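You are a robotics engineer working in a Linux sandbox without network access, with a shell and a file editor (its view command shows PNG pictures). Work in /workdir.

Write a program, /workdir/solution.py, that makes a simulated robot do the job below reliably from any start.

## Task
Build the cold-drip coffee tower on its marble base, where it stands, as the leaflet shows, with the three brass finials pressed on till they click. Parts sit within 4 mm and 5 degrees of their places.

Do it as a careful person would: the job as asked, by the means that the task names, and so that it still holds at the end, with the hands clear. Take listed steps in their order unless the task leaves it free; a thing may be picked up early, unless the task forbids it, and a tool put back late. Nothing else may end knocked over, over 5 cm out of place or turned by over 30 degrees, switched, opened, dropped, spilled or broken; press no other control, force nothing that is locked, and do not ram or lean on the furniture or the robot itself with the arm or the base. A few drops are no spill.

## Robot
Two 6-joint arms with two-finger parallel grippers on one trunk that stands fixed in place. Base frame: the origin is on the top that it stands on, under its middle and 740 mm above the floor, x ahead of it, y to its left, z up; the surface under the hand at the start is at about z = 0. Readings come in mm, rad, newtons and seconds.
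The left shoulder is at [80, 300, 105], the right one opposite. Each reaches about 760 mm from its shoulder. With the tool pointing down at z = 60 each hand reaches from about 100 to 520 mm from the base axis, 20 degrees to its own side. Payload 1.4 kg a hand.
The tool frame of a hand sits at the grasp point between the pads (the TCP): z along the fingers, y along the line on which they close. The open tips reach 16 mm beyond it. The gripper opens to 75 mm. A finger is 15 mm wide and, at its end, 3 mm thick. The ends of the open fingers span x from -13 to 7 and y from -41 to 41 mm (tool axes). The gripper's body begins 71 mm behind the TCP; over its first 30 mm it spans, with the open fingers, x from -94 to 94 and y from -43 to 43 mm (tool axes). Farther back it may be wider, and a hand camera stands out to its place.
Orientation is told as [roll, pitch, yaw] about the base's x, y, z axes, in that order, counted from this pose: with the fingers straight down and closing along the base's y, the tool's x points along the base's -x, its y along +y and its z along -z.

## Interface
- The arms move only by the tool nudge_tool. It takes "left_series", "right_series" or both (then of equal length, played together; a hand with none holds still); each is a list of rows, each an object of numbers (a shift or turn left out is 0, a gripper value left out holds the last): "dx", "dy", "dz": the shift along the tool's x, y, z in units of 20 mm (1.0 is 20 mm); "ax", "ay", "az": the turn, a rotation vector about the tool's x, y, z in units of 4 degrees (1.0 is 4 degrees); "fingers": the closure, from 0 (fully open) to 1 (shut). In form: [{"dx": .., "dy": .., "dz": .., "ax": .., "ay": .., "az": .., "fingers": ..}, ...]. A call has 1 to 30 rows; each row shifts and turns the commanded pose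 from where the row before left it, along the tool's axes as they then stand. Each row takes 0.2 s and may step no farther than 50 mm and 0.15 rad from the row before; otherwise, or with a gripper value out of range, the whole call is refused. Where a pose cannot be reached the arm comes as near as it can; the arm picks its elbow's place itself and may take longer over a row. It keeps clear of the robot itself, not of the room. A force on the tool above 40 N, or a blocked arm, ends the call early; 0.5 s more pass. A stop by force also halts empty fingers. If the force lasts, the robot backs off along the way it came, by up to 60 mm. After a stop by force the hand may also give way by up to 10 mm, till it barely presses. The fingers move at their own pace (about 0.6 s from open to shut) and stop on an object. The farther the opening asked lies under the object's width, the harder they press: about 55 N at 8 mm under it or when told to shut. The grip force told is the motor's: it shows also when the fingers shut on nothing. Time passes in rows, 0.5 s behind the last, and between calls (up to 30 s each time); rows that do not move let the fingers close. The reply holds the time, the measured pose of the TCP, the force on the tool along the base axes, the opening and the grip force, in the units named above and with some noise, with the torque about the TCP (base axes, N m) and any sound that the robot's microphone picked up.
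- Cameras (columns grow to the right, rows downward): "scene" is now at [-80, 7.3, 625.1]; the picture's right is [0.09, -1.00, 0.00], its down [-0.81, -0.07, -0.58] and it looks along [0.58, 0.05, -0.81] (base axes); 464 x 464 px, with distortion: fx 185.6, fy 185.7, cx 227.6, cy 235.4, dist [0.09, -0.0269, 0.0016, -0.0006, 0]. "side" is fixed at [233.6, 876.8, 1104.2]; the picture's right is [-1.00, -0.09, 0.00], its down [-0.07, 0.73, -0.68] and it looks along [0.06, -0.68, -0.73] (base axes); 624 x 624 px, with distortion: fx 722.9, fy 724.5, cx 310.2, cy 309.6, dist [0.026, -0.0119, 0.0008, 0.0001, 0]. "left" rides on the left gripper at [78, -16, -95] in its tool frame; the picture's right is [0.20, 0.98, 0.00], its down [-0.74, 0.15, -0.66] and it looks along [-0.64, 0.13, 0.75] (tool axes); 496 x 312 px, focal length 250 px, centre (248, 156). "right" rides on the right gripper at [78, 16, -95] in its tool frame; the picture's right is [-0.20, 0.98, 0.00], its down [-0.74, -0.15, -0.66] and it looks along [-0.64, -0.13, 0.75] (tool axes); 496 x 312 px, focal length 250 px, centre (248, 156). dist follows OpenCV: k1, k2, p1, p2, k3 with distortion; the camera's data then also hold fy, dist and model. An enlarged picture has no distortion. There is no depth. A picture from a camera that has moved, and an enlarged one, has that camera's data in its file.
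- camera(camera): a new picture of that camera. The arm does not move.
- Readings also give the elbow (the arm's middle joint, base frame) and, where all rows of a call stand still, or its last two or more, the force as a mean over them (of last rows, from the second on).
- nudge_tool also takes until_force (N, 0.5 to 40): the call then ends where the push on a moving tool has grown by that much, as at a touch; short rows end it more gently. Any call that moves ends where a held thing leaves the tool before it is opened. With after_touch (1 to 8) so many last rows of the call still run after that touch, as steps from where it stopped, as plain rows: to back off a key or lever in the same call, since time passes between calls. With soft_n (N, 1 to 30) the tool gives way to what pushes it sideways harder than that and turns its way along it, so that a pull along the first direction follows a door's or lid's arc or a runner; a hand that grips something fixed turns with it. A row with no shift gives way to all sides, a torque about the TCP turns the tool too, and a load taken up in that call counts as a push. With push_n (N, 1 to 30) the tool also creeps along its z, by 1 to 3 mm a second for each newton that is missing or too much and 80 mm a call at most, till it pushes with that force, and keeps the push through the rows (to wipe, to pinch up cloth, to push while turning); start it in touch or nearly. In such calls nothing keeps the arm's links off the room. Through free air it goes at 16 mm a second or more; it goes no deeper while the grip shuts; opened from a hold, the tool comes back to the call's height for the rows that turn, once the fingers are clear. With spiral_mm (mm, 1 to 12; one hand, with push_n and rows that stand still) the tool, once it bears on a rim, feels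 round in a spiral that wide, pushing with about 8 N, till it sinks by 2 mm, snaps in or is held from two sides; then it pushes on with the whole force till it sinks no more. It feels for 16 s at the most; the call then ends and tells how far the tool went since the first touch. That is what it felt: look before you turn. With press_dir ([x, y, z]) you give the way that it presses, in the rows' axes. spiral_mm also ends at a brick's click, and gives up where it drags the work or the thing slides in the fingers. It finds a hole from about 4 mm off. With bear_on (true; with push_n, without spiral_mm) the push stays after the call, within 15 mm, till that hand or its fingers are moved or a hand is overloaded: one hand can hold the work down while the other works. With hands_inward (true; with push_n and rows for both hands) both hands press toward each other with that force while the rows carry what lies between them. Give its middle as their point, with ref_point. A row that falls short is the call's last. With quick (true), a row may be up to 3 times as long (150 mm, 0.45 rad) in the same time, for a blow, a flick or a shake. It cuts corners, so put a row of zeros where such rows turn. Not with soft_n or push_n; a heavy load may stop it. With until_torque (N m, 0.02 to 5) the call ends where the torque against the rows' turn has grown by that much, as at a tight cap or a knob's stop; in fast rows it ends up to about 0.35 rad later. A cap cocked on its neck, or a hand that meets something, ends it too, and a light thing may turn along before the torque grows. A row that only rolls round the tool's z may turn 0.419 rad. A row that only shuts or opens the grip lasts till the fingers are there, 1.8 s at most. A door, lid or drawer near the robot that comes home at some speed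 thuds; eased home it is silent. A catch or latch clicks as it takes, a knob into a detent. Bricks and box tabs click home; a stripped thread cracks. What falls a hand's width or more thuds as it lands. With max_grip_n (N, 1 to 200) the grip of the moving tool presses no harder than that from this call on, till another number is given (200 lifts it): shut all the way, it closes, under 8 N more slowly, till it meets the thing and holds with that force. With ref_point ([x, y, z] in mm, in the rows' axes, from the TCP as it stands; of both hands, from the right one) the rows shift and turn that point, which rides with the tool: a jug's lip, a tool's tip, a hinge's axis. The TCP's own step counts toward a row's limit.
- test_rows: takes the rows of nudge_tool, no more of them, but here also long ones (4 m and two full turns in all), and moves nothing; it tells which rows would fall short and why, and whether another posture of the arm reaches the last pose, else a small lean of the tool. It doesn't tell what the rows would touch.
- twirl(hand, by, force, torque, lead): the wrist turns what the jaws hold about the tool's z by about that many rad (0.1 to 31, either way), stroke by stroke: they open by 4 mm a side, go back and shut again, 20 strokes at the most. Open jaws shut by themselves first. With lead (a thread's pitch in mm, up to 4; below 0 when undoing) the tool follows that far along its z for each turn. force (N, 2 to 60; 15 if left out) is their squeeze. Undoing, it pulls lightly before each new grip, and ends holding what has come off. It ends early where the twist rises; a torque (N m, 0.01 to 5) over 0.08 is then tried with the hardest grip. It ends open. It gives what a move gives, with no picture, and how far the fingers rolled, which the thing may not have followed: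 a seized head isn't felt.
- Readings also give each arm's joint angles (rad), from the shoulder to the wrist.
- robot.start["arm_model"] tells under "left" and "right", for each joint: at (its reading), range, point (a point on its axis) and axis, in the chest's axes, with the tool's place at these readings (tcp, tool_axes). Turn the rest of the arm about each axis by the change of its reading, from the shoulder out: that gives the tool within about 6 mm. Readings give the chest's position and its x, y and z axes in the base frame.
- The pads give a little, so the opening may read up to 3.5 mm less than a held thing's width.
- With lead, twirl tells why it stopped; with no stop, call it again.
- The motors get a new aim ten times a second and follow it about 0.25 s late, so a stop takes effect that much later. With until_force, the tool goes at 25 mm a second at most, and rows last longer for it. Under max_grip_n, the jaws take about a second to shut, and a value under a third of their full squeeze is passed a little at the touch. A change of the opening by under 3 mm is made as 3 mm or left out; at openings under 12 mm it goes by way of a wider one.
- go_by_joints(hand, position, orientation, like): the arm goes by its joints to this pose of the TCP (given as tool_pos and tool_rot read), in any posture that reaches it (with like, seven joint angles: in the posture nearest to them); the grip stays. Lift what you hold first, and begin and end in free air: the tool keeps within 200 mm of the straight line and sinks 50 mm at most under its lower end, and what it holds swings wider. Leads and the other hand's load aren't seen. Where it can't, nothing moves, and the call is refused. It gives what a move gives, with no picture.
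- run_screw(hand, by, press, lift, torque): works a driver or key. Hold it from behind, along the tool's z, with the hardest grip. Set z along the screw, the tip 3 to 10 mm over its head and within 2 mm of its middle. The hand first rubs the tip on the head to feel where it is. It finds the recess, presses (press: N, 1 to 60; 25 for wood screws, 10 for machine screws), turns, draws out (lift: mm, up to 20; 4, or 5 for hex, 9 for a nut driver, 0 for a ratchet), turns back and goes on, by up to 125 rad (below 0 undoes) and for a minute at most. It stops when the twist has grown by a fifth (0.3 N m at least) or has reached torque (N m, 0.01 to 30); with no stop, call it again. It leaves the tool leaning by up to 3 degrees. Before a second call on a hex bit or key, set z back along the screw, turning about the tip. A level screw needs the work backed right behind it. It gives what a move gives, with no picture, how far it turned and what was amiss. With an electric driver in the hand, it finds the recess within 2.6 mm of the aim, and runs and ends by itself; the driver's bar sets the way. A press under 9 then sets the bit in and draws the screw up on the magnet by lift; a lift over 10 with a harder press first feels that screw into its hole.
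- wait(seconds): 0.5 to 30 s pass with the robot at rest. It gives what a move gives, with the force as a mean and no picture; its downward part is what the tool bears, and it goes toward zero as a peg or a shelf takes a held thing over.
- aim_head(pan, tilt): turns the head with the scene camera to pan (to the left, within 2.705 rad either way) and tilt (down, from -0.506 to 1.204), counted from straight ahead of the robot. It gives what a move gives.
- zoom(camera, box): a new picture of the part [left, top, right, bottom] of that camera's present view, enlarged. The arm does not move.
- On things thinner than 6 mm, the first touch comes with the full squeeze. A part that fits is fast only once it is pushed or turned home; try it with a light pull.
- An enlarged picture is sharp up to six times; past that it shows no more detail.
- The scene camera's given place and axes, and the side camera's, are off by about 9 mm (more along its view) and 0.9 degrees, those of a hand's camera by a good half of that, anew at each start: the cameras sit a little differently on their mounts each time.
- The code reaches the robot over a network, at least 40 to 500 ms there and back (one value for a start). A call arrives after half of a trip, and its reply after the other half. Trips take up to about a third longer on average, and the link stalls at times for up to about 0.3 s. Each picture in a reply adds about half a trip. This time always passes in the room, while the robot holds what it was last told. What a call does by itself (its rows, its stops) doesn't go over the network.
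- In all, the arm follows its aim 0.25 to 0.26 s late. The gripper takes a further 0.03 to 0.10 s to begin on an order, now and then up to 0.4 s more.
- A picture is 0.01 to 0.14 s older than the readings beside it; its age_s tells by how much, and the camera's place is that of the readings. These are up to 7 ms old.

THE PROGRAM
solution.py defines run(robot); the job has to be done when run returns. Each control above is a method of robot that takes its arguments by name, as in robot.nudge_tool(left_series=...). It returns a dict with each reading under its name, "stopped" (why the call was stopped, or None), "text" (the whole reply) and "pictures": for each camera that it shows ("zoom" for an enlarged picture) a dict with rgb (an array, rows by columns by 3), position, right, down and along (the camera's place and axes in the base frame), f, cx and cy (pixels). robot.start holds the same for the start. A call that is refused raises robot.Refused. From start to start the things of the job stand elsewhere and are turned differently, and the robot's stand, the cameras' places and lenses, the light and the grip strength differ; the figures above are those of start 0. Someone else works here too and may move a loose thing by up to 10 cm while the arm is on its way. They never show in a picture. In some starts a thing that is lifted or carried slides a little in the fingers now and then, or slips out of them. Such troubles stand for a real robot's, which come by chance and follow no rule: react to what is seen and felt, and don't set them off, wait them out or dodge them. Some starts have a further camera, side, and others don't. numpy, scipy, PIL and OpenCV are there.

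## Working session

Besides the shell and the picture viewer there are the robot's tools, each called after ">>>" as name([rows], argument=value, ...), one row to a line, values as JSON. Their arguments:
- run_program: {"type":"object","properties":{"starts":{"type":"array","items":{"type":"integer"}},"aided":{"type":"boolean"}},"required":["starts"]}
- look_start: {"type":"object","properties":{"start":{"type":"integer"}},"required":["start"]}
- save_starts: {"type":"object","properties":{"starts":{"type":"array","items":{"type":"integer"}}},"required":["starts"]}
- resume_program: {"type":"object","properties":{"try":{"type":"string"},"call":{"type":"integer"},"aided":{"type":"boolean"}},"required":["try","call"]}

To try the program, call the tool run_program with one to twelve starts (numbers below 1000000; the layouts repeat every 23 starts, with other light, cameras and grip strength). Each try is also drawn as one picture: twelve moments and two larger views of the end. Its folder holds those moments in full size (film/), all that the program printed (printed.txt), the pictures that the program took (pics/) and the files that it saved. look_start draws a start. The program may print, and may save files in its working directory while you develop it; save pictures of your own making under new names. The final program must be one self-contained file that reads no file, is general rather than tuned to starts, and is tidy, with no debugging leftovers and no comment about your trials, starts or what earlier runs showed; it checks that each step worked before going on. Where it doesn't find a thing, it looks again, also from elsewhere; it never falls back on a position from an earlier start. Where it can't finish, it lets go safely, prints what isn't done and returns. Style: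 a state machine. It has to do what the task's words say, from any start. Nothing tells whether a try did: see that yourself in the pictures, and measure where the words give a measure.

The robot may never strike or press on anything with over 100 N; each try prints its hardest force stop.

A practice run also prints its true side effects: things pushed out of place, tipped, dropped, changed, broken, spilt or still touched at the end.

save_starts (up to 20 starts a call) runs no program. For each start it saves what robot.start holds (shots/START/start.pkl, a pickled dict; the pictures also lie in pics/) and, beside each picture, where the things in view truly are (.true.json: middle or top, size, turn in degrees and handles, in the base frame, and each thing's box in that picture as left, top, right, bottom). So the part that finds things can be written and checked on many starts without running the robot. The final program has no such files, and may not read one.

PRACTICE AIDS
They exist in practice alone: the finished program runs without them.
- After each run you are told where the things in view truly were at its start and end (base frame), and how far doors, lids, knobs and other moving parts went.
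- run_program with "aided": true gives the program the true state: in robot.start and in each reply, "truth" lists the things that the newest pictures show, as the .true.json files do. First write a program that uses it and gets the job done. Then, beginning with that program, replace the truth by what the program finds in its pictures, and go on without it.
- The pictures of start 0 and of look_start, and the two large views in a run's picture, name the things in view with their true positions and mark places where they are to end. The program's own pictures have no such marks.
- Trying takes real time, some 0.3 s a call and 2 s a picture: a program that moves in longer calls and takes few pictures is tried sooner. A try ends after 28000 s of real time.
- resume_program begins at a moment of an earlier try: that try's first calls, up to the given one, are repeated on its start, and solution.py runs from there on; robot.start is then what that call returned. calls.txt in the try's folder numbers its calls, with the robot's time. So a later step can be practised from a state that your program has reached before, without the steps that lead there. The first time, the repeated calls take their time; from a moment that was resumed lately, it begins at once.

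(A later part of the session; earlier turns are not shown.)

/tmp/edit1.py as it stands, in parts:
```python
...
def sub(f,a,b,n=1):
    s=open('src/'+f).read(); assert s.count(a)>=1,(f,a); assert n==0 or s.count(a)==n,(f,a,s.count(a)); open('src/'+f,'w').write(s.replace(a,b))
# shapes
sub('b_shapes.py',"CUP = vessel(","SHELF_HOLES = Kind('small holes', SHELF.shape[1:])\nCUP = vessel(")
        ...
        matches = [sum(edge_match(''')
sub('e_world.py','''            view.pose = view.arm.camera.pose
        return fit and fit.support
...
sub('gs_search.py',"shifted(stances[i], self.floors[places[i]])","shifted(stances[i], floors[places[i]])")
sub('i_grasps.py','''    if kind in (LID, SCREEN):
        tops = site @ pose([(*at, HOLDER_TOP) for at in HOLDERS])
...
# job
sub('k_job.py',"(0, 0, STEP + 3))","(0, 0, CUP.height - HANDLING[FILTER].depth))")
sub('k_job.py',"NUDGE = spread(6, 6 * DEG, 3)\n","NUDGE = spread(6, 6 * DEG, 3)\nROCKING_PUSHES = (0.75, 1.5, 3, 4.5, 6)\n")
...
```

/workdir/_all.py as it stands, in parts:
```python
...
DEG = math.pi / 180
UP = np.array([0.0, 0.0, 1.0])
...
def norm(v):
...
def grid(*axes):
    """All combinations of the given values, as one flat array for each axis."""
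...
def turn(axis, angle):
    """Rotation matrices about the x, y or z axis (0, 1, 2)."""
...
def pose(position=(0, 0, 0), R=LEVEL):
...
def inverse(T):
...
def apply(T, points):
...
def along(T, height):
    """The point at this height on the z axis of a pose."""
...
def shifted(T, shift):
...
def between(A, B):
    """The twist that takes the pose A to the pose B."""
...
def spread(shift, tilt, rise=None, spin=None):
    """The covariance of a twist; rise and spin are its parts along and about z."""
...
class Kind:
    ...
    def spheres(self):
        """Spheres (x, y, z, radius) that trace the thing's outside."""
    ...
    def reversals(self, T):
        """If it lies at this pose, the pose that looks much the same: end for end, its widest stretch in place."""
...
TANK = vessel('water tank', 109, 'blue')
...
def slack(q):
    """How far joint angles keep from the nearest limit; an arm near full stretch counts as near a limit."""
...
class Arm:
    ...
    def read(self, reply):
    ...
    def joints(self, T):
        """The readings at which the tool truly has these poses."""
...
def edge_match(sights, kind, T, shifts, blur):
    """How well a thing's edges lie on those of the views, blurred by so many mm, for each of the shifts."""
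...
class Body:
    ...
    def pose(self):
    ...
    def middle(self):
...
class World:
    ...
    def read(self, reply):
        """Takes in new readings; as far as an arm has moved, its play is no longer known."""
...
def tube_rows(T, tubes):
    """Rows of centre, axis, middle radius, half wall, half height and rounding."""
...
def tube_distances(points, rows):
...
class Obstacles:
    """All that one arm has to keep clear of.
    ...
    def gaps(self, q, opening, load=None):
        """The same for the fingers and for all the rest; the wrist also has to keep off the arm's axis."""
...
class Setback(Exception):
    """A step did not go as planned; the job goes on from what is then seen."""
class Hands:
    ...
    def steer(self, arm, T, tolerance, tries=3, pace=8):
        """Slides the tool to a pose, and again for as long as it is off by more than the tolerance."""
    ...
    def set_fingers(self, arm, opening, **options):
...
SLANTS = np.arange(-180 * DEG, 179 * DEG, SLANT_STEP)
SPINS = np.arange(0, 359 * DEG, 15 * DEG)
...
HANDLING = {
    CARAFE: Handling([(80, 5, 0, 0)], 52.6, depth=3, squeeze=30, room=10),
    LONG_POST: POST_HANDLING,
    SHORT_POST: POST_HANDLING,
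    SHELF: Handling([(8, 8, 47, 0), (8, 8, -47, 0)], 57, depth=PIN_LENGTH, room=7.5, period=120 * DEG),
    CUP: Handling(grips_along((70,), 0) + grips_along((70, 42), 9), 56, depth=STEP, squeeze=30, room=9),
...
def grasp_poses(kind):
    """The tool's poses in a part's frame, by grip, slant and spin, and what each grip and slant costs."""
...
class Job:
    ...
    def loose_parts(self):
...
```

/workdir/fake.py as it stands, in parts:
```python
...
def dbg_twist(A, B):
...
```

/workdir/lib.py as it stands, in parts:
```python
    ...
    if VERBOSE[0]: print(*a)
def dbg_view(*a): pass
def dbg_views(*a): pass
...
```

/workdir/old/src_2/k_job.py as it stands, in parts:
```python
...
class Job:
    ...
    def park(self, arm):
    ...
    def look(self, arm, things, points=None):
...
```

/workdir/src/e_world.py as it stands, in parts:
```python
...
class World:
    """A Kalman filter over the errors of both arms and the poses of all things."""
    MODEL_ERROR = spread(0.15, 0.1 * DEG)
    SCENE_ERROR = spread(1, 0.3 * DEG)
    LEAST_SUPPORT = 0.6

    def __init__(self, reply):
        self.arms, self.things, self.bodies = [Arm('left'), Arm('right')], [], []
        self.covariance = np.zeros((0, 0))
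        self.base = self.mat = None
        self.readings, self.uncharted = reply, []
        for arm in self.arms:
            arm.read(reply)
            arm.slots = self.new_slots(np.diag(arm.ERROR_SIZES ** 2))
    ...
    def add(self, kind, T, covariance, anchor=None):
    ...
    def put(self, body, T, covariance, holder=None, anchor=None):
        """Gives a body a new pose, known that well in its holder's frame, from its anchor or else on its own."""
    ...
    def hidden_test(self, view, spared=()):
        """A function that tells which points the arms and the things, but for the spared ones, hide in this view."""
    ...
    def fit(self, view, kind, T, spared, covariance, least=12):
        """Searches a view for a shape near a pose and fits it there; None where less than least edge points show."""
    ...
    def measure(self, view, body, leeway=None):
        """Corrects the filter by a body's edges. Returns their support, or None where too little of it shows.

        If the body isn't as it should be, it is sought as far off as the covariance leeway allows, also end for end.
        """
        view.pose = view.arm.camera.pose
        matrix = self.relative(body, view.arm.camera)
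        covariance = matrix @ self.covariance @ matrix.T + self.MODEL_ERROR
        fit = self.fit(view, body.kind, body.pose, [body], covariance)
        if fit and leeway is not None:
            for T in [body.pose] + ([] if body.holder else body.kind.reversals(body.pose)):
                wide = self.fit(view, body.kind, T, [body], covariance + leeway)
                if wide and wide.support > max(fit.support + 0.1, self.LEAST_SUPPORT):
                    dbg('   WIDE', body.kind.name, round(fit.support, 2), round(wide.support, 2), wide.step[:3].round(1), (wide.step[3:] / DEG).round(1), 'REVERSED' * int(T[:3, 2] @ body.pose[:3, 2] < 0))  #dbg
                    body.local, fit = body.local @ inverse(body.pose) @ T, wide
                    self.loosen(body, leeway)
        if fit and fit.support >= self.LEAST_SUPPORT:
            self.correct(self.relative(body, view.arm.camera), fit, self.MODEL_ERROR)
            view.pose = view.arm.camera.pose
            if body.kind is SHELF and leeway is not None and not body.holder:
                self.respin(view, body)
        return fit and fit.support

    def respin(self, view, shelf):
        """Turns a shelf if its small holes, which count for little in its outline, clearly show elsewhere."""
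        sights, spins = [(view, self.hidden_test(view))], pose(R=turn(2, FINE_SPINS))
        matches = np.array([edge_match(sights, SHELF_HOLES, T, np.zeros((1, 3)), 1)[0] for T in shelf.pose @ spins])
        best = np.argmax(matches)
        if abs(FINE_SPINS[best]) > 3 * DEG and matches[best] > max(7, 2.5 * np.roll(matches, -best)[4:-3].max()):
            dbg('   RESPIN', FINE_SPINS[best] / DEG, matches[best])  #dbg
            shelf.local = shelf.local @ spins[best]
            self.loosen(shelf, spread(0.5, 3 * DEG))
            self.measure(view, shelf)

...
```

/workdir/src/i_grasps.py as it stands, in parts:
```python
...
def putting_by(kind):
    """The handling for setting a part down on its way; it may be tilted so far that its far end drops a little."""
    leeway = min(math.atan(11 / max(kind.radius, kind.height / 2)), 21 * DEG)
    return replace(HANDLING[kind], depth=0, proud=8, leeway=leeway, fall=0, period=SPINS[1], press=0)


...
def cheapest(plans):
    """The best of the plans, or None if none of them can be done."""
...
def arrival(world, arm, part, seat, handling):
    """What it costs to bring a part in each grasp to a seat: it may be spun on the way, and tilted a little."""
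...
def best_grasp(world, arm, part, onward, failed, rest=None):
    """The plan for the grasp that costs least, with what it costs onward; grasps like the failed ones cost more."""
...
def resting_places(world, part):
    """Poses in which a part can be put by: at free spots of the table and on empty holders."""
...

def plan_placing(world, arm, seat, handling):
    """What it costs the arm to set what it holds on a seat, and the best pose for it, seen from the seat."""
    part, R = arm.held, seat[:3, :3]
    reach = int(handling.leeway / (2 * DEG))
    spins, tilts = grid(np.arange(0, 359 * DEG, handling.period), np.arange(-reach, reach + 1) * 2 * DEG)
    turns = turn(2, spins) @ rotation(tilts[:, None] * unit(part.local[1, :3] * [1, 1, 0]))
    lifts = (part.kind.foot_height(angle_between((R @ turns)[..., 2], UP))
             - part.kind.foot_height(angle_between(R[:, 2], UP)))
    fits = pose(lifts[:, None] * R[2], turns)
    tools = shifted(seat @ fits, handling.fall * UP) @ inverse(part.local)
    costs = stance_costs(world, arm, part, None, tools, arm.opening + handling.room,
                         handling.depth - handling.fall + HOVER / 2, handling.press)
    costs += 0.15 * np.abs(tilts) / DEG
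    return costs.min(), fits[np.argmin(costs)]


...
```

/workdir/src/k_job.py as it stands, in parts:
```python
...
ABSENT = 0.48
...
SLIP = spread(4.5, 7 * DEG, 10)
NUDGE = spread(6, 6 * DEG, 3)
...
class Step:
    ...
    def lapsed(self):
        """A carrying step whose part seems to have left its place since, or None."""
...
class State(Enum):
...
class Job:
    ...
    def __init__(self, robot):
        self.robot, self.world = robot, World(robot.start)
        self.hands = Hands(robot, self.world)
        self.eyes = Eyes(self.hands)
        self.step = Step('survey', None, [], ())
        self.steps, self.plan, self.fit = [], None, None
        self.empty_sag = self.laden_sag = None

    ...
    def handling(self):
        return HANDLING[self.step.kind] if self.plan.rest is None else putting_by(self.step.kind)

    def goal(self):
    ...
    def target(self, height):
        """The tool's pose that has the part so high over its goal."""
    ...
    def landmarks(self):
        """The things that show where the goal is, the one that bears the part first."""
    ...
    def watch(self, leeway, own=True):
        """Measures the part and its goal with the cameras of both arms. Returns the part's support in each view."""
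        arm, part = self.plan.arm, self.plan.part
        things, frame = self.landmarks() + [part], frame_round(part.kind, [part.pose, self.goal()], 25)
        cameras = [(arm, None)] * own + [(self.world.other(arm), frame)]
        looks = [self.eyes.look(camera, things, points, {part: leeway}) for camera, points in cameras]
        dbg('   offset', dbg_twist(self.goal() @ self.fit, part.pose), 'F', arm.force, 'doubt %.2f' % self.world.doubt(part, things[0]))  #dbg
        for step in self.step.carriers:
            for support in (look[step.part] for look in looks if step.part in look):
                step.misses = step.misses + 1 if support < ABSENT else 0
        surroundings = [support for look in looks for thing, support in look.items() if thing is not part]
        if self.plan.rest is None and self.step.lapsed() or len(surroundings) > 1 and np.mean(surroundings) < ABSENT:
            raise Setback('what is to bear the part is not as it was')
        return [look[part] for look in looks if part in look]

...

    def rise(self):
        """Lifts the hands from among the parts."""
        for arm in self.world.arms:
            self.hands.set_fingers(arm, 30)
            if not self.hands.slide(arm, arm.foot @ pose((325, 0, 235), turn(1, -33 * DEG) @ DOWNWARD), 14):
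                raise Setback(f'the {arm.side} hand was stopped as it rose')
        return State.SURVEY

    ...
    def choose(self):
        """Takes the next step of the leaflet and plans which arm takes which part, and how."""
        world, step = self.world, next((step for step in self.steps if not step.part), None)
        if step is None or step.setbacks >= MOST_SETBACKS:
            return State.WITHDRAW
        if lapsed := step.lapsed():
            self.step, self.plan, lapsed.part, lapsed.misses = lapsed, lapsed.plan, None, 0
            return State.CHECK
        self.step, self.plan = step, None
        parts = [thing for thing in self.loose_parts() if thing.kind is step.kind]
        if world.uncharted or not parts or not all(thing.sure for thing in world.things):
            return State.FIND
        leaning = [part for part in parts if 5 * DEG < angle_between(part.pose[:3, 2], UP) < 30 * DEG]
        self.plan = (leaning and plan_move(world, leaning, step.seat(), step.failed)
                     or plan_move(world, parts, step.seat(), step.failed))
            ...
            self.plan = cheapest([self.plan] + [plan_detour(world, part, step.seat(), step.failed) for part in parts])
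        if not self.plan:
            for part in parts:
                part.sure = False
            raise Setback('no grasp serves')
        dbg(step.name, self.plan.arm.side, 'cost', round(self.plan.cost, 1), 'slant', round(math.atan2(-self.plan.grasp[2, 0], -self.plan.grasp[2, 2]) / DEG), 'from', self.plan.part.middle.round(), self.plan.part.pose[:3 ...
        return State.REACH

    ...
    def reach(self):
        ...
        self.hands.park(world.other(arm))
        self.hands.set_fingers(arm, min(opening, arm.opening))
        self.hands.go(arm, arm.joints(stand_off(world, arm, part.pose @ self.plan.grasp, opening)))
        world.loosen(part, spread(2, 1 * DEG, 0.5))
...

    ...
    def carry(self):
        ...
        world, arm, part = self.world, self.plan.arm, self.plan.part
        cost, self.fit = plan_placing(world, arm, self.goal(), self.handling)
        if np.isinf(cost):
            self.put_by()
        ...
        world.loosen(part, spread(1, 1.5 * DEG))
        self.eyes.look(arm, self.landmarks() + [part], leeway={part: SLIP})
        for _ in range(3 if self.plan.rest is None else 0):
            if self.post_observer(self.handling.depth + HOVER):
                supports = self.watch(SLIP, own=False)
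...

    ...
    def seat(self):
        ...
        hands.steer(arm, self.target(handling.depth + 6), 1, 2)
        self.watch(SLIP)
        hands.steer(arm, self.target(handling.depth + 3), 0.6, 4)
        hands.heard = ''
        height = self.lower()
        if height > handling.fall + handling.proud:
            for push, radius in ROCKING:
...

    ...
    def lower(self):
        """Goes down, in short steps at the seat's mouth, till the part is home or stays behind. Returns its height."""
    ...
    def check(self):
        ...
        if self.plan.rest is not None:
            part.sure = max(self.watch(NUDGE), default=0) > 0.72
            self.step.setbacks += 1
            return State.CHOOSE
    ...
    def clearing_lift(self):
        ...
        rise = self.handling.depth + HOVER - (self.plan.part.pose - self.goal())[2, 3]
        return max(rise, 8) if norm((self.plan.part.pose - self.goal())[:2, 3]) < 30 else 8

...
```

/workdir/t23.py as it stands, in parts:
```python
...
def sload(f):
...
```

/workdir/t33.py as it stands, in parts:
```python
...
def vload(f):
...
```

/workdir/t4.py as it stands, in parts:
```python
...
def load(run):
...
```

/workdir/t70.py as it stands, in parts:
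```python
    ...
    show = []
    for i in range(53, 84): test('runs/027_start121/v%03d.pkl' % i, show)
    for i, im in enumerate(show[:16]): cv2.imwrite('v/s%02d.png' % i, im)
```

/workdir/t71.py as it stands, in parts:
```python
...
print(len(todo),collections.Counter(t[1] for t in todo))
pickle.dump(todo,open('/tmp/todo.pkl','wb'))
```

```bash
cd /workdir && sed -n 1,197p src/c_arm.py
```

```text
# -------------------------------------------------------------------------------------------------------- arms

SHOULDER_OUT, SHOULDER_UP, UPPER_ARM, FOREARM, FOREARM_BEND, WRIST_LINK = 20, 105, 264, 252.24, 0.2402, 74
TOOL_OFFSET = np.array([44, 0, 166.3])
JOINT_LOW = np.array([-1.9, -1.536, 0.3, -1.536, -1.536, -2.059])
JOINT_HIGH = np.array([1.9, 2.059, 3.054, 1.536, 1.536, 2.059])
JOINT_STIFFNESS = np.array([80, 80, 80, 10, 10, 10]) * 1000
SAG_RANGE = np.array([(-6, -6, -4, -2.5, -2.5, -2), (6, 6, 16, 2.5, 2.5, 2)]) * np.repeat([1, DEG], 3)
FULL_OPENING = 75
ARM_FOOT = np.array([(-37, -101, -50), (37, 101, 64)], float)
UPPER_ARM_RADIUS = 38

FINGER_SPHERES = np.array([
    (5, 14, 2), (-5, 14, 2), (4.5, 8, 2.5), (-9, 8, 2.5), (4, 1, 3), (-5, 1, 3), (-14, 1, 3), (3, -8, 4), (-10, -8, 4),
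    (-22, -8, 4), (2, -18, 6), (-14, -18, 6), (-29, -18, 6), (0, -31, 9), (-20, -31, 9), (-38, -31, 9), (-2, -46, 13),
    (-28, -46, 13), (-52, -46, 11), (-4, -61, 15), (-35, -61, 15), (-64, -61, 13), (-88, -63, 12)], float)
PALM_SPHERES = np.array([(x, y, -81, 14) for x in (-89, -68, -47, -26, -5) for y in (-32, -11, 11, 32)]
                        + [(-44, 0, z, 35) for z in (-112, -140, -170)], float)
FINGER_EDGE = np.array([(6.9, 27.2, -58), (7, 7.7, -10.5), (7, 2.95, 16), (7, 0.1, 16), (-6.1, 0.1, 16),
                        (-48.9, 2, -34.1)])
FINGER_PLANES = np.array([(1, 0, 0, 7.7), (0, 0, 1, 17), (0, 0, -1, 71), (-0.751, 0, 0.66, 17.5),
                          (-0.34, 0, 0.94, 22), (0, -1, -0.04, -0.2), (0, 1, 0.33, 9.5)])
PALM_PLANES = np.array([(1, 0, 0, 9), (-1, 0, 0, 104), (0, 1, 0, 47), (0, -1, 0, 47), (0, 0, 1, -52), (0, 0, -1, 92)])


def chain(q):
    """Shoulder, elbow, wrist, the wrist link's frame and the tool's pose, seen from the arm's foot."""
    swivel = turn(2, q[..., 0])

    def link(length, pitch):
        return length * (np.sin(pitch)[..., None] * swivel[..., 0] + np.cos(pitch)[..., None] * UP)

    pitch = q[..., 1:4].sum(-1)
    shoulder = SHOULDER_OUT * swivel[..., 0] + SHOULDER_UP * UP
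    elbow = shoulder + link(UPPER_ARM, q[..., 1])
    wrist = elbow + link(FOREARM, q[..., 1] + q[..., 2] - FOREARM_BEND)
    knuckle = pose(wrist + link(WRIST_LINK, pitch), swivel @ turn(1, pitch))
    tool = knuckle @ pose(R=turn(0, q[..., 4]) @ turn(2, q[..., 5])) @ pose(TOOL_OFFSET)
    return shoulder, elbow, wrist, knuckle, tool


def unchain(T):
    """The joint angles for tool poses seen from the arm's foot; beyond reach the elbow is out of its range."""
    x, y, z = np.moveaxis(T[..., :3, 3] - T[..., :3, :3] @ TOOL_OFFSET, -1, 0)
    swivel = np.arctan2(y, x)
    R = turn(2, -swivel) @ T[..., :3, :3]
    pitch = (np.arctan2(R[..., 0, 2], R[..., 2, 2]) + math.pi / 2) % (2 * math.pi) - math.pi / 2
    out = np.hypot(x, y) - SHOULDER_OUT - WRIST_LINK * np.sin(pitch)
    up = z - SHOULDER_UP - WRIST_LINK * np.cos(pitch)
    fold = np.arccos(np.clip((out ** 2 + up ** 2 - UPPER_ARM ** 2 - FOREARM ** 2) / (2 * UPPER_ARM * FOREARM), -1, 1))
    lean = np.arctan2(out, up) - np.arctan2(FOREARM * np.sin(fold), UPPER_ARM + FOREARM * np.cos(fold))
    return np.stack([swivel, lean, fold + FOREARM_BEND, pitch - lean - fold - FOREARM_BEND,
                     -np.arcsin(np.clip(R[..., 1, 2], -1, 1)), np.arctan2(R[..., 1, 0], R[..., 1, 1])], -1)


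def slack(q):
    """How far joint angles keep from the nearest limit; an arm near full stretch counts as near a limit."""
    room = np.minimum(q - JOINT_LOW, JOINT_HIGH - q)
    return np.minimum(room.min(-1), 0.4 * (q[..., 2] - 0.45))


def weight_torques(q):
    """The torque (N m) of the arm's own weight about the shoulder, the elbow and the wrist's first two joints."""
    shoulder, elbow, wrist, knuckle, tool = chain(q)
    masses = [(1.2, (shoulder + elbow) / 2), (0.9, (elbow + wrist) / 2), (0.45, along(knuckle, -15)),
              (0.9, knuckle[..., :3, 3] + 54 * tool[..., :3, 2])]
    joints = [(shoulder, 1), (elbow, 1), (wrist, 1), (knuckle[..., :3, 3], 0)]
    return np.stack([sum(np.sum(np.cross(centre - pivot, -9.81e-3 * mass * UP) * knuckle[..., :3, axis], -1)
                         for mass, centre in masses[i:]) for i, (pivot, axis) in enumerate(joints)], -1)


def inside_hull(planes, eye, points):
    """Whether the lines from the eye to the points cut the convex solid with normal . x <= offset for all planes."""
    room = planes[:, 3] - planes[:, :3] @ eye
    rate = (points - eye) @ planes[:, :3].T
    with np.errstate(divide='ignore', invalid='ignore'):
        t = room / rate
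    return np.where(rate < 0, t, 0).max(1, initial=0) < np.where(rate >= 0, t, 1).min(1, initial=1)


class Arm:
    """One arm: its readings, and the errors that turn them into its true pose.

    The errors are the twist of its mount, the offsets of its joints, their give under the arm's weight and
    the play at the wrist, which changes with every move.
    """
    MOUNT, OFFSETS, GIVE, PLAY = slice(0, 6), slice(6, 12), slice(12, 16), slice(16, 22)
    USUAL_ERRORS = np.r_[0, 0, 0, 0, -0.8 * DEG, 0, np.zeros(6), np.array([0.05, 0.1, 0.2, 1]) * DEG, np.zeros(6)]
    ERROR_SIZES = np.r_[10, 4, 3, np.array([0.4, 0.5, 0.3, 0.5, 0.5, 0.5, 3, 3, 3, 0.05, 0.1, 0.25, 0.7]) * DEG,
                        0.6, 0.6, 0.6, np.full(3, 0.18 * DEG)]

    def __init__(self, side):
        self.side = side
        self.sign = sign = 1 if side == 'left' else -1
        self.foot = pose((60, 300 * sign, 0))
        self.errors = self.USUAL_ERRORS.copy()
        axes = [(0.203 * sign, 0.9792, 0), (-0.7386, 0.1532 * sign, -0.6565), (-0.6428, 0.1332 * sign, 0.7543)]
        self.camera_mount = pose((78, -16 * sign, -95), Rotation.from_matrix(np.transpose(axes)).as_matrix())
        stick = np.linspace((-10, 0, -121, 11), (62, -13 * sign, -110, 11), 5)
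        self.bulk = np.vstack([PALM_SPHERES, stick, (81, -16 * sign, -105, 21)])
        self.q = self.command = None
        self.opening, self.sag = FULL_OPENING, np.zeros(6)
        self.slots = self.camera = self.fingers = self.held = self.colour_cast = None

    def read(self, reply):
        turned = Rotation.from_euler('xyz', reply[f'{self.side}_tool_rot']).as_matrix()
        self.q = unchain(inverse(self.foot) @ pose(reply[f'{self.side}_tool_pos'], turned @ DOWNWARD))
        self.opening = reply[f'{self.side}_finger_gap']
        self.force = np.array(reply.get(f'{self.side}_mean force', reply[f'{self.side}_ft_force']), float)  #dbg

    def nominal(self, q):
        return self.foot @ chain(q)[-1]

    def displaced(self, q, x):
        """The joint angles, within their ranges, that twist the tool by x from its pose at q."""
        T = twist(self.nominal(np.clip(q, JOINT_LOW, JOINT_HIGH)), x)
        return np.clip(unchain(inverse(self.foot) @ T), JOINT_LOW + 0.004, JOINT_HIGH - 0.004)

    def learn_sag(self, q, share):
        """Adds to the sag, a twist of the tool, a share of how far the arm has stayed off these joint angles."""
        self.sag = np.clip(self.sag + share * between(self.nominal(self.q), self.nominal(q)), *SAG_RANGE)

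    def bends(self, q, errors):
        give = errors[..., self.GIVE] * weight_torques(q)
        return errors[..., self.OFFSETS] + np.pad(give, [(0, 0)] * (give.ndim - 1) + [(1, 1)])

    def frames(self, q, errors=None):
        """The arm's true mount and, seen from it, its chain at these readings."""
        errors = self.errors if errors is None else errors
        return twist(self.foot, errors[..., self.MOUNT]), chain(q + self.bends(q, errors))

    def tool(self, q=None, errors=None):
        """The true pose of the tool at these readings."""
        errors = self.errors if errors is None else errors
        mount, links = self.frames(self.q if q is None else q, errors)
        return twist(mount @ links[-1] @ pose(-TOOL_OFFSET), errors[..., self.PLAY]) @ pose(TOOL_OFFSET)

    def joints(self, T):
        """The readings at which the tool truly has these poses."""
        T = twist(T @ pose(-TOOL_OFFSET), -self.errors[self.PLAY]) @ pose(TOOL_OFFSET)
        true = unchain(inverse(twist(self.foot, self.errors[self.MOUNT])) @ T)
        return true - self.bends(true - self.errors[self.OFFSETS], self.errors)

    def lead_per_newton(self, q):
        """How far the command has to run ahead of the soft joints for the tool to push straight down with 1 N."""
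        heights = self.nominal(q[..., None, :] + 1e-4 * np.eye(7, 6))[..., 2, 3]
        return (heights[..., 6:] - heights[..., :6]) / 1e-4 / JOINT_STIFFNESS

    def sensitivity(self):
        """The twist of the tool for each of the errors: 6 x 22."""
        nudges = np.diag(self.ERROR_SIZES * 1e-3)
        return between(self.tool(), self.tool(errors=self.errors + nudges)).T / (self.ERROR_SIZES * 1e-3)

    def hand_spheres(self, opening):
        """Spheres (x, y, z, radius) in the tool's frame that fill the hand and its camera."""
        x, z, radius = FINGER_SPHERES.T
        y = opening / 2 + 0.03 * (16 - z) + radius
        return np.vstack([np.c_[x, y, z, radius], np.c_[x, -y, z, radius], self.bulk])

    def link_spheres(self, q):
        """Centres and radii of spheres that fill the wrist, the forearm and the upper arm."""
        mount, (shoulder, elbow, wrist, knuckle, _) = self.frames(q)
        s = np.linspace(0, 1, 6)[:, None]
        links = [a[..., None, :] * (1 - s) + b[..., None, :] * s for a, b in ((wrist, elbow), (elbow, shoulder))]
        motors = apply(knuckle, np.array([(-62, 0, -14), (0, 0, -35)], float))
        return apply(mount, np.concatenate([motors] + links, -2)), np.r_[50, 42, np.full(6, 46), np.full(6, 40)]

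    def own_gaps(self, q, spheres):
        """How far spheres on the hand keep off the foot and the upper arm, truly and as the robot reckons it."""
        shoulder, elbow, _, _, tool = chain(np.stack([q, q + self.bends(q, self.errors)]))
        points, shoulder, run = apply(tool, spheres[:, :3]), shoulder[..., None, :], (elbow - shoulder)[..., None, :]
        nearest = shoulder + run * np.clip(np.sum((points - shoulder) * run, -1, keepdims=True) / UPPER_ARM ** 2, 0, 1)
        gaps = np.minimum(norm(points - nearest) - UPPER_ARM_RADIUS, box_distances(points, ARM_FOOT))
        return gaps.min(0) - spheres[:, 3]

    def hides(self, eye, points, own):
        """Which points the arm hides from the eye; own tells that the eye is the arm's own camera."""
        tool = self.tool()
        local_eye, local = apply(inverse(tool), eye[None])[0], apply(inverse(tool), points)
        hidden = inside_hull(PALM_PLANES, local_eye, local)
        for mirror in ([1, 1, 1], [1, -1, 1]):
            shift = [0, self.opening / 2, 0]
            hidden |= inside_hull(FINGER_PLANES, local_eye * mirror - shift, local * mirror - shift)
        if not own:
            centres, radii = self.link_spheres(self.q)
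            centres, radii = np.vstack([centres, apply(tool, self.bulk[:, :3])]) - eye, np.r_[radii, self.bulk[:, 3]]
            rays = points - eye
            nearest = np.clip(rays @ centres.T / np.sum(rays * rays, 1)[:, None], 0, 1)
            hidden |= (norm(nearest[..., None] * rays[:, None] - centres) < radii).any(1)
        return hidden


def finger_kind(opening):
    edge = FINGER_EDGE + [0, opening / 2, 0]
    return Kind('fingers', [Wire(edge), Wire(edge * [1, -1, 1])])
```

```bash
cd /workdir && cat > t73.py <<'EOF'
exec(open('t23.py').read().split("if __name__")[0])
job,_=sload('runs/027_start144/state_399.pkl'); w=job.world
step=next(s for s in job.steps if not s.part); part=next(t for t in job.loose_parts() if t.kind is step.kind)
arm=w.arms[1]; G,_=grasp_poses(part.kind); h=HANDLING[part.kind]
for name,moved in [('all',{}),('no tank',{t:None for t in w.things if t.kind is TANK})]:
  print(name)
  for i,s in enumerate(SLANTS):
    if -50*DEG<s<70*DEG:
        tools=part.pose@G[0,i]; q=arm.joints(tools); ok=slack(q)>0.025
        if not ok.any(): continue
        f,r=Obstacles(w,arm,moved,parked=True,wary=False).gaps(q[ok],h.opening)
        k=np.argsort(-np.minimum(f+3,r))[:3]
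        print(round(s/DEG),[(int(SPINS[ok][j]/DEG),round(float(f[j]),1),round(float(r[j]),1)) for j in k])
for t in w.things: print(t.kind.name,t.middle.round(),t.pose[:3,2])
EOF
python t73.py; python mont.py v/m1.png 2 700 runs/027_start144/v117.jpg runs/027_start144/v121.jpg
```

```text
all
-45 [(90, -13.1, -13.7), (119, -16.5, -13.7), (105, -10.3, -14.0)]
-40 [(105, -12.0, -11.0), (90, -14.7, -11.8), (119, -17.0, -11.3)]
-35 [(90, -11.8, -5.2), (105, -13.7, -7.1), (119, -18.0, -4.9)]
-30 [(119, -10.4, 1.5), (105, -11.9, -0.2), (90, -13.2, 0.4)]
-25 [(105, -8.6, -1.5), (119, -9.1, -2.8), (90, -9.5, 1.8)]
-20 [(74, -9.5, -4.8), (90, -10.0, -10.1), (105, -9.0, -13.0)]
-15 [(74, -9.9, -16.0), (90, -8.7, -21.8), (119, -9.4, -23.1)]
-10 [(59, -6.3, -17.0), (74, -7.4, -26.9), (90, -9.9, -33.0)]
-5 [(45, -4.6, -0.4), (59, -6.5, -14.7), (74, -6.5, -30.2)]
0 [(14, -5.0, 4.3), (29, -5.3, 8.7), (45, -5.4, 4.8)]
5 [(29, -4.7, 4.8), (45, -6.4, 5.4), (14, -6.6, 0.7)]
10 [(29, -6.2, -0.4), (45, -7.5, 2.3), (14, -8.2, -3.9)]
15 [(0, -7.6, -7.7), (14, -9.8, -8.5), (29, -9.2, -9.4)]
20 [(0, -7.6, -7.6), (344, -15.1, -10.5), (14, -11.4, -13.1)]
25 [(0, -7.6, -7.6), (344, -12.8, -7.8), (270, -13.5, -8.7)]
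30 [(270, -6.8, 1.8), (344, -10.5, -5.1), (0, -7.6, -7.5)]
35 [(285, -4.6, 5.1), (344, -8.0, -2.4), (270, -8.9, 12.6)]
40 [(299, -1.1, 9.0), (315, -5.4, 4.0), (344, -5.6, 0.4)]
45 [(315, 1.5, 1.9), (330, -2.1, 2.1), (299, -2.1, 5.6)]
50 [(299, -5.7, 4.1), (270, -9.8, -4.5), (285, -9.1, -7.0)]
55 [(299, -8.9, -1.0), (285, -12.2, -6.2), (270, -13.5, -4.9)]
60 [(299, -11.2, -13.2), (285, -13.6, -13.5), (270, -11.7, -13.7)]
65 [(29, -26.5, -20.3), (14, -18.9, -24.2), (0, -10.3, -24.3)]
70 [(29, -29.1, -28.0), (14, -16.0, -32.5), (0, -9.3, -36.2)]
no tank
-45 [(105, -2.8, 7.2), (90, -11.2, 0.8), (119, -10.2, -13.7)]
-40 [(105, 3.1, 9.5), (90, -7.5, 7.8), (119, -13.9, -2.7)]
-35 [(105, 4.0, 11.7), (90, 1.9, 16.3), (119, -4.0, 8.2)]
-30 [(90, 4.2, 13.9), (105, 4.1, 10.2), (119, 4.1, 7.7)]
-25 [(74, 4.4, 6.8), (90, 4.3, 1.8), (105, 4.3, -1.5)]
-20 [(74, 4.6, -4.8), (90, 4.6, -10.1), (105, 4.6, -13.0)]
-15 [(74, 4.9, -16.0), (90, 4.9, -21.8), (119, 4.8, -23.1)]
-10 [(59, 5.2, -17.0), (74, 5.2, -26.9), (90, 5.2, -33.0)]
-5 [(45, 5.6, -0.4), (59, 5.6, -14.7), (74, 5.6, -30.2)]
0 [(45, 6.0, 4.8), (29, -0.0, 8.7), (14, -5.0, 4.3)]
5 [(45, 2.9, 5.4), (29, -3.1, 4.8), (14, -6.6, 0.7)]
10 [(45, -1.4, 2.3), (29, -6.2, -0.4), (14, -8.2, -3.9)]
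15 [(0, -7.6, -7.7), (14, -9.8, -8.5), (29, -9.2, -9.4)]
20 [(0, -7.6, -7.6), (344, -15.1, -10.5), (14, -11.4, -13.1)]
25 [(0, -7.6, -7.6), (344, -12.8, -7.8), (270, -13.5, -8.7)]
30 [(270, -4.4, 1.8), (344, -10.5, -5.1), (0, -7.6, -7.5)]
35 [(270, 4.0, 12.6), (285, -3.6, 5.1), (344, -8.0, -2.4)]
40 [(285, 3.9, 8.9), (270, 3.9, 6.6), (299, -1.1, 9.0)]
45 [(299, 3.9, 18.5), (315, 1.5, 1.9), (285, 3.9, 1.4)]
50 [(299, 3.9, 11.1), (285, 3.9, -0.8), (270, 3.9, -4.5)]
55 [(299, 4.0, -1.0), (285, 4.0, -1.3), (270, 4.0, -4.9)]
60 [(299, 4.1, -13.2), (285, 4.1, -13.5), (270, 4.2, -13.7)]
65 [(29, -26.5, -20.3), (14, -18.9, -24.2), (0, -5.4, -24.3)]
70 [(29, -29.1, -28.0), (14, -16.0, -32.5), (0, -3.5, -36.2)]
marble base [423.  -3.  23.] [-0. -0.  1.]
mat [423.  -4.  27.] [-0. -0.  1.]
shelf [ 349. -278.   25.] [-0.    0.01  1.  ]
brew cup [424.  -4. 171.] [ 0. -0.  1.]
long post [485.  -4.  98.] [0.01 0.   1.  ]
long post [393.  50.  98.] [0. 0. 1.]
long post [392. -57.  98.] [0. 0. 1.]
short post [ 301. -146.   71.] [0. 0. 1.]
short post [ 409. -147.   71.] [0. 0. 1.]
short post [ 355. -146.   71.] [0. 0. 1.]
carafe [423.  -5.  74.] [0. 0. 1.]
filter disc [424.  -4. 187.] [0. 0. 1.]
water tank [ 472. -273.   35.] [-0.28 -0.96  0.01]
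lid [ 566. -242.   20.] [ 0.23 -0.    0.97]
drip screen [ 499. -344.   19.] [0.01 0.   1.  ]
finial [294.  53.  20.] [ 0.02 -0.04  1.  ]
finial [202. -99.  12.] [0.07 0.99 0.12]
finial [243.  22.  12.] [-0.8  -0.59  0.12]
shelf [423.  -4. 153.] [ 0. -0.  1.]
```

View /workdir/v/m1.png

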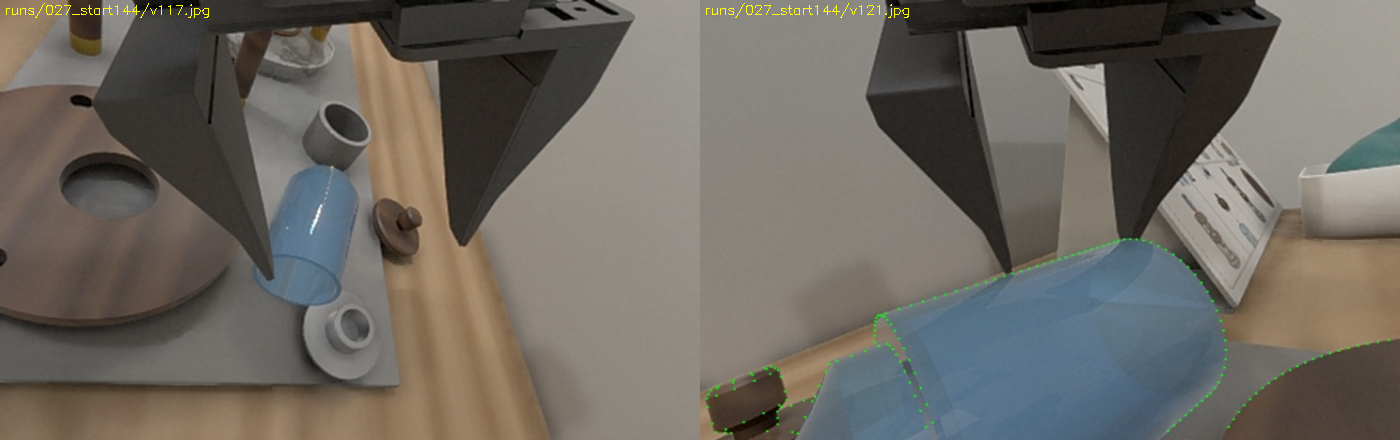

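```bash
cd /workdir && cat > /tmp/edit11.py <<'EOF'
exec(open('/tmp/edit1.py').read().split('# shapes')[0])
sub('e_world.py','''        If the body isn't as it should be, it is sought as far off as the covariance leeway allows, also end for end.
        """''','''        If the body isn't as it should be, it is sought as far off as the covariance leeway allows, round its own pose
        and round those that it may have instead.
        """''')
sub('e_world.py','''            for T in [body.pose] + ([] if body.holder else body.kind.reversals(body.pose)):
                wide = self.fit(view, body.kind, T, [body], covariance + leeway)
                if wide and wide.support > max(fit.support + 0.1, self.LEAST_SUPPORT):
''','''            tries = [(body.pose, self.LEAST_SUPPORT)]
            if not body.holder:
                tries += [(T, self.LEAST_SUPPORT) for T in body.kind.reversals(body.pose)]
            elif body.holder is view.arm and fit.support < self.GOOD_SUPPORT:
                tries = [(T, self.GOOD_SUPPORT) for T in self.slides(view, body)] + tries
            for T, least in tries:
                wide = self.fit(view, body.kind, T, [body], covariance + leeway)
                if wide and wide.support > max(fit.support + 0.1, least):
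''')
sub('e_world.py',"""'REVERSED' * int(T[:3, 2] @ body.pose[:3, 2] < 0))  #dbg""","""dbg_twist(body.pose, T))  #dbg""")
sub('e_world.py','''    def respin(self, view, shelf):''','''    def slides(self, view, part):
        """The poses that suit the view best for a part that has slid or swung a long way between the fingers."""
        sights, tool = [(view, self.hidden_test(view, [part]))], view.arm.tool()
        swings, slides = grid(np.arange(-70, 71, 7) * DEG, np.arange(-60, 61, 10))
        poses = tool @ pose(R=turn(1, swings)) @ part.local @ pose(slides[:, None] * UP)
        pad_heights = apply(inverse(poses), along(tool, 4)[None])[:, 0, 2]
        poses = poses[(pad_heights > -12) & (pad_heights < part.kind.height + 12)]
        shifts = np.transpose(grid(np.linspace(-8, 8, 7), [0], np.linspace(-8, 8, 7))) @ tool[:3, :3].T
        matches = np.array([edge_match(sights, part.kind, T, shifts, 1.5) for T in poses]).reshape(-1, len(shifts))
        return [shifted(poses[i], shifts[np.argmax(matches[i])]) for i in np.argsort(-matches.max(1))[:4]]

    def respin(self, view, shelf):''')
sub('e_world.py',"    LEAST_SUPPORT = 0.6\n","    LEAST_SUPPORT, GOOD_SUPPORT = 0.6, 0.72\n")
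# job
sub('k_job.py',"        self.steps, self.plan, self.fit = [], None, None\n","        self.steps, self.plan, self.fit, self.grip = [], None, None, None\n")
sub('k_job.py',"        return HANDLING[self.step.kind] if self.plan.rest is None else putting_by(self.step.kind)\n",
"        return HANDLING[self.step.kind] if self.plan.rest is None else putting_by(self.plan.part.kind)\n")
sub('k_job.py','''        if self.plan.rest is None and self.step.lapsed() or len(surroundings) > 1 and np.mean(surroundings) < ABSENT:
''','''        if self.plan.rest is None and (self.step.lapsed() or len(surroundings) > 1 and np.mean(surroundings) < ABSENT):
''')
sub('k_job.py','''    def rise(self):''','''    def verify_grip(self):
        """Makes sure that the part sits in the fingers much as it did when its placing was planned."""
        slip = between(self.grip, self.plan.part.local)
        if norm(slip[:3]) > 20 or norm(slip[3:]) > 12 * DEG:
            raise Setback('the part has slid in the fingers')

    def rise(self):''')
sub('k_job.py','''        if not self.plan:
            for part in parts:
                part.sure = False
''','''        if not self.plan and step.setbacks > 1:
            self.plan = plan_clearing(world, parts, self.loose_parts(), step.failed)
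        if not self.plan:
            for part in parts:
                part.sure = False
''')
sub('k_job.py','''        self.hands.set_fingers(arm, min(opening, arm.opening))
''','''        if arm.opening > opening + 3:
            self.hands.park(arm)
            self.hands.set_fingers(arm, opening)
''')
sub('k_job.py','''        cost, self.fit = plan_placing(world, arm, self.goal(), self.handling)
''','''        self.grip = part.local
        cost, self.fit = plan_placing(world, arm, self.goal(), self.handling)
''')
sub('k_job.py','''        self.eyes.look(arm, self.landmarks() + [part], leeway={part: SLIP})
''','''        self.eyes.look(arm, self.landmarks() + [part], leeway={part: SLIP})
        self.verify_grip()
''')
sub('k_job.py','''        self.watch(SLIP)
        hands.steer(arm, self.target(handling.depth + 3), 0.6, 4)
        hands.heard = ''
        height = self.lower()
''','''        if max(self.watch(SLIP), default=1) < self.world.LEAST_SUPPORT and self.plan.rest is None:
            raise Setback('the part does not show in the fingers')
        self.verify_grip()
        hands.steer(arm, self.target(handling.depth + 3), 0.6, 4)
        hands.heard = ''
        height = self.lower()
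        if self.plan.rest is not None:
            return State.RELEASE
''')
sub('k_job.py',"            part.sure = max(self.watch(NUDGE), default=0) > 0.72\n","            part.sure = max(self.watch(NUDGE), default=0) > self.world.GOOD_SUPPORT\n")
sub('k_job.py',"[:2, 3]) < 30 else 8","[:2, 3]) < 60 else 8")
sub('i_grasps.py',"depth=0, proud=8, leeway=leeway","depth=0, leeway=leeway")
sub('i_grasps.py','''def plan_placing(world, arm, seat, handling):''','''def plan_clearing(world, parts, loose, failed):
    """The cheapest way to put by the loose thing that crowds one of the parts most; None if there is none."""
    centres = np.vstack([apply(part.pose, part.kind.spheres()[:, :3]) for part in parts])
    gaps = {thing: tube_distances(centres, tube_rows(thing.pose, thing.kind.tubes)).min()
            for thing in loose if thing not in parts}
    for thing in sorted((thing for thing in gaps if gaps[thing] < 70), key=gaps.get):
        handling = putting_by(thing.kind)
        rests = [rest for rest in resting_places(world, thing) if norm(centres - rest[:3, 3]).min() > 140]
        if plan := cheapest(best_grasp(world, arm, thing, arrival(world, arm, thing, rest, handling), failed, rest)
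                            for rest in rests for arm in world.arms):
            return plan
    return None


def plan_placing(world, arm, seat, handling):''')
EOF
python /tmp/edit11.py && cat > t74.py <<'EOF'
exec(open("t33.py").read().split("\nif __name__")[0])
VERBOSE[0]=False
def test(f):
    w, v = vload(f)
    part = next((t for t in w.things if w.flags[t][0]), None)
    if part is None: return
    T0 = part.pose
    arm = min(w.arms, key=lambda a: norm(a.tool()[:3, 3] - part.middle))
    if arm is not v.arm: return
    w.things.remove(part); part=w.add(part.kind,T0,spread(1,1)); w.put(part,inverse(arm.tool())@T0,spread(1,1.5*DEG),holder=arm)
    # camera as it was
    arm.camera.local=inverse(arm.tool())@v.pose; w.put(arm.camera,arm.camera.local,spread(0.3,0.1*DEG),holder=arm)
    L0=part.local; t0=time.process_time(); s0=w.fit(v,part.kind,T0,[part],spread(1,1.5*DEG))
    s=w.measure(v,part,SLIP); d=between(L0,part.local)
    return part.kind.name, s0 and round(s0.support,2), s and round(s,2), round(norm(d[:3]),1), round(norm(d[3:])/DEG,1), round(time.process_time()-t0,1)
if sys.argv[1]=='a':
    for i in (53,54,56,58,62,63,67,69,73,74,78,80,84,85,86,88,92,93,94,98,102,106,110,114,118,122): print(i,test('runs/027_start121/v%03d.pkl'%i))
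else:
    todo=pickle.load(open('/tmp/todo.pkl','rb')); n=0
    for f,step,sup in todo:
        if sup<0.73:
            r=test(f); n+=1
            if r and (r[3]>3 or r[4]>3): print(f,sup,r,flush=True)
    print(n)
EOF
(python t74.py a > /tmp/o1.txt 2>&1 &) ; timeout 550 python t74.py b; cat /tmp/o1.txt
```

```text
runs/025_start72/v030.pkl 0.66 ('carafe', np.float64(0.66), np.float64(0.6), np.float64(2.7), np.float64(4.8), 5.3)
53 ('long post', np.float64(0.75), np.float64(0.75), np.float64(0.9), np.float64(0.1), 0.7)
Traceback (most recent call last):
  File "/workdir/t74.py", line 17, in <module>
    for i in (53,54,56,58,62,63,67,69,73,74,78,80,84,85,86,88,92,93,94,98,102,106,110,114,118,122): print(i,test('runs/027_start121/v%03d.pkl'%i))
                                                                                                            ~~~~^^^^^^^^^^^^^^^^^^^^^^^^^^^^^^^^^
  File "/workdir/t74.py", line 14, in test
    s=w.measure(v,part,SLIP); d=between(L0,part.local)
  File "/workdir/_all.py", line 926, in measure
    dbg('   WIDE', body.kind.name, round(fit.support, 2), round(wide.support, 2), wide.step[:3].round(1), (wide.step[3:] / DEG).round(1), dbg_twist(body.pose, T))  #dbg
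                                                                                                                                          ^^^^^^^^^
NameError: name 'dbg_twist' is not definedTraceback (most recent call last):
  File "/workdir/t74.py", line 22, in <module>
    r=test(f); n+=1
  File "/workdir/t74.py", line 14, in test
    s=w.measure(v,part,SLIP); d=between(L0,part.local)
  File "/workdir/_all.py", line 926, in measure
    dbg('   WIDE', body.kind.name, round(fit.support, 2), round(wide.support, 2), wide.step[:3].round(1), (wide.step[3:] / DEG).round(1), dbg_twist(body.pose, T))  #dbg
                                                                                                                                          ^^^^^^^^^
NameError: name 'dbg_twist' is not defined
```

```bash
cd /workdir && sed -i 's/^def dbg_view(\*a): pass/def dbg_view(*a): pass\ndef dbg_twist(A,B): return between(A,B).round(2)/' lib.py && sed -i 's/^    return part.kind.name, s0 and.*/    return [part.kind.name]+[x and round(float(x),2) for x in (s0 and s0.support, s, norm(d[:3]), norm(d[3:])\/DEG, time.process_time()-t0)]/' t74.py && export OMP_NUM_THREADS=1 OPENBLAS_NUM_THREADS=1 && (python t74.py a > /tmp/o1.txt 2>&1 &) ; OMP_NUM_THREADS=1 OPENBLAS_NUM_THREADS=1 timeout 570 python t74.py b; cat /tmp/o1.txt
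```

```text
runs/025_start72/v030.pkl 0.66 ['carafe', 0.66, 0.6, 2.73, 4.85, 3.97]
runs/027_start118/v195.pkl 0.65 ['finial', 0.66, 0.85, 23.13, 57.96, 1.4]
127
53 ['long post', 0.75, 0.75, 0.95, 0.13, 0.46]
54 ['long post', 0.63, 0.86, 42.05, 1.54, 3.47]
56 ['long post', 0.53, 0.85, 50.01, 16.62, 3.43]
58 ['long post', 0.42, 0.85, 81.06, 41.13, 3.83]
62 ['long post', 0.44, 0.75, 91.09, 40.35, 3.76]
63 ['long post', 0.52, 0.77, 91.29, 40.16, 3.73]
67 ['long post', 0.52, 0.83, 81.28, 42.24, 3.64]
69 ['long post', 0.49, 0.85, 81.28, 42.17, 3.69]
73 ['long post', 0.22, 0.88, 131.89, 77.93, 3.98]
74 ['long post', 0.11, 0.87, 141.08, 77.89, 3.65]
78 ['long post', 0.36, 0.72, 35.23, 62.33, 3.17]
80 ['long post', 0.35, 0.83, 57.32, 60.71, 3.87]
84 ['long post', 0.36, 0.36, np.float64(0.0), np.float64(0.0), 3.23]
85 ['long post', 0.41, 0.4, np.float64(0.0), np.float64(0.0), 3.07]
86 ['long post', 0.35, 0.33, np.float64(0.0), np.float64(0.0), 3.19]
88 ['long post', 0.2, 0.2, np.float64(0.0), np.float64(0.0), 2.92]
92 ['long post', 0.21, 0.81, 62.44, 74.36, 2.66]
93 ['long post', 0.3, 0.3, np.float64(0.0), np.float64(0.0), 3.13]
94 ['long post', 0.22, 0.23, np.float64(0.0), np.float64(0.0), 3.12]
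98 ['long post', 0.23, 0.22, np.float64(0.0), np.float64(0.0), 3.09]
102 ['long post', 0.25, 0.23, np.float64(0.0), np.float64(0.0), 3.18]
106 ['long post', 0.23, 0.24, np.float64(0.0), np.float64(0.0), 3.15]
110 ['long post', 0.21, 0.21, np.float64(0.0), np.float64(0.0), 3.12]
114 ['long post', 0.23, 0.23, np.float64(0.0), np.float64(0.0), 3.25]
118 ['long post', 0.22, 0.22, np.float64(0.0), np.float64(0.0), 3.21]
122 ['long post', 0.21, 0.22, np.float64(0.0), np.float64(0.0), 3.12]
```

```bash
cd /workdir && n=$(grep -n " v195 " runs/027_start118/log.txt | cut -d: -f1); sed -n $((n-14)),$((n+32))p runs/027_start118/log.txt | grep -v steer | cut -c1-150; python mont.py v/m1.png 3 520 runs/027_start118/v19[3-8].jpg
```

```text
[SEAT] t=1446 cpu=357 call=701
   v193 r lock 0.79 shelf:0.84 finial:0.77 short:0.64
   v194 l lock 0.84 shelf:0.84 finial:0.82 short:0.77
   offset [-0.4  0.8 16.2] [-0.1  0.2  0.1] F [ 0.34 -0.01 -0.19] doubt 0.32
   aim 8.0 reads [0.  0.4 8.7] [-0.1 -0.3  0. ] F [-0.1 -0.3 -0.6]
   aim 3.0 reads [ 0.3 -0.2  3. ] [-0.1  0.  -0.1] F [ 0.3 -0.3 -0.7]
   aim -3.0 reads [ 0.1 -0.1  2.7] [ 0.5 -1.3 -0.1] F [-0.4  0.7  0.6]
   aim -8.8 reads [ 0.2 -0.1  2.8] [ 0.8 -2.3 -0.1] F [ 0.2 -1.   1.5]
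   v195 r lock 0.79 shelf:0.83 short:0.69 finial:0.65
   v196 l lock 0.87 finial:0.82 shelf:0.87
   offset [0.3 0.  2.6] [ 0.7 -2.6  0.1] F [0.09 0.13 1.71] doubt 0.36
[PRESS] t=1464 cpu=360 call=715
   !! None {'heard': 'snap'} ['heard: snap']
   press 19.0 snap reads [ 0.3 -1.1  1.3] [-0.6  1.4 -0.3] F [0.7 0.9 0.3]
[RELEASE] t=1470 cpu=360 call=716
[CHECK] t=1475 cpu=360 call=719
   v197 r lock 0.79 shelf:0.85 short:0.64 finial:0.76
   v198 l lock 0.84 finial:0.84 shelf:0.87
   offset [0.6 0.8 1. ] [-0.7  0.3  0. ] F [0.46 0.52 0.22] doubt 0.44
[CHOOSE] t=1476 cpu=362 call=722
water tank right cost 1.0 slant 70 from [ 501. -155.   68.] [ 0. -0.  1.] rest False
[REACH] t=1476 cpu=363 call=722
   v199 r lock 0.74 lid:0.79 water:0.82
[GRASP] t=1499 cpu=365 call=728
   v200 r lock 0.79 water:0.81
   gap 55.4 for 56
   v201 r lock None water:0.75
   in hand [ 1.  -0.  -2.8] [-0.1  0.4 -0. ] gap 55.4
[CARRY] t=1513 cpu=366 call=738
   v202 r lock None water:0.79
   v203 l lock 0.67 water:0.78 shelf:0.72
   offset [ 1.6 -5.7 45.7] [-1.3  0.5 -0.8] F [-0.22 -0.39 -1.16] doubt 0.44
[SEAT] t=1529 cpu=370 call=744
```

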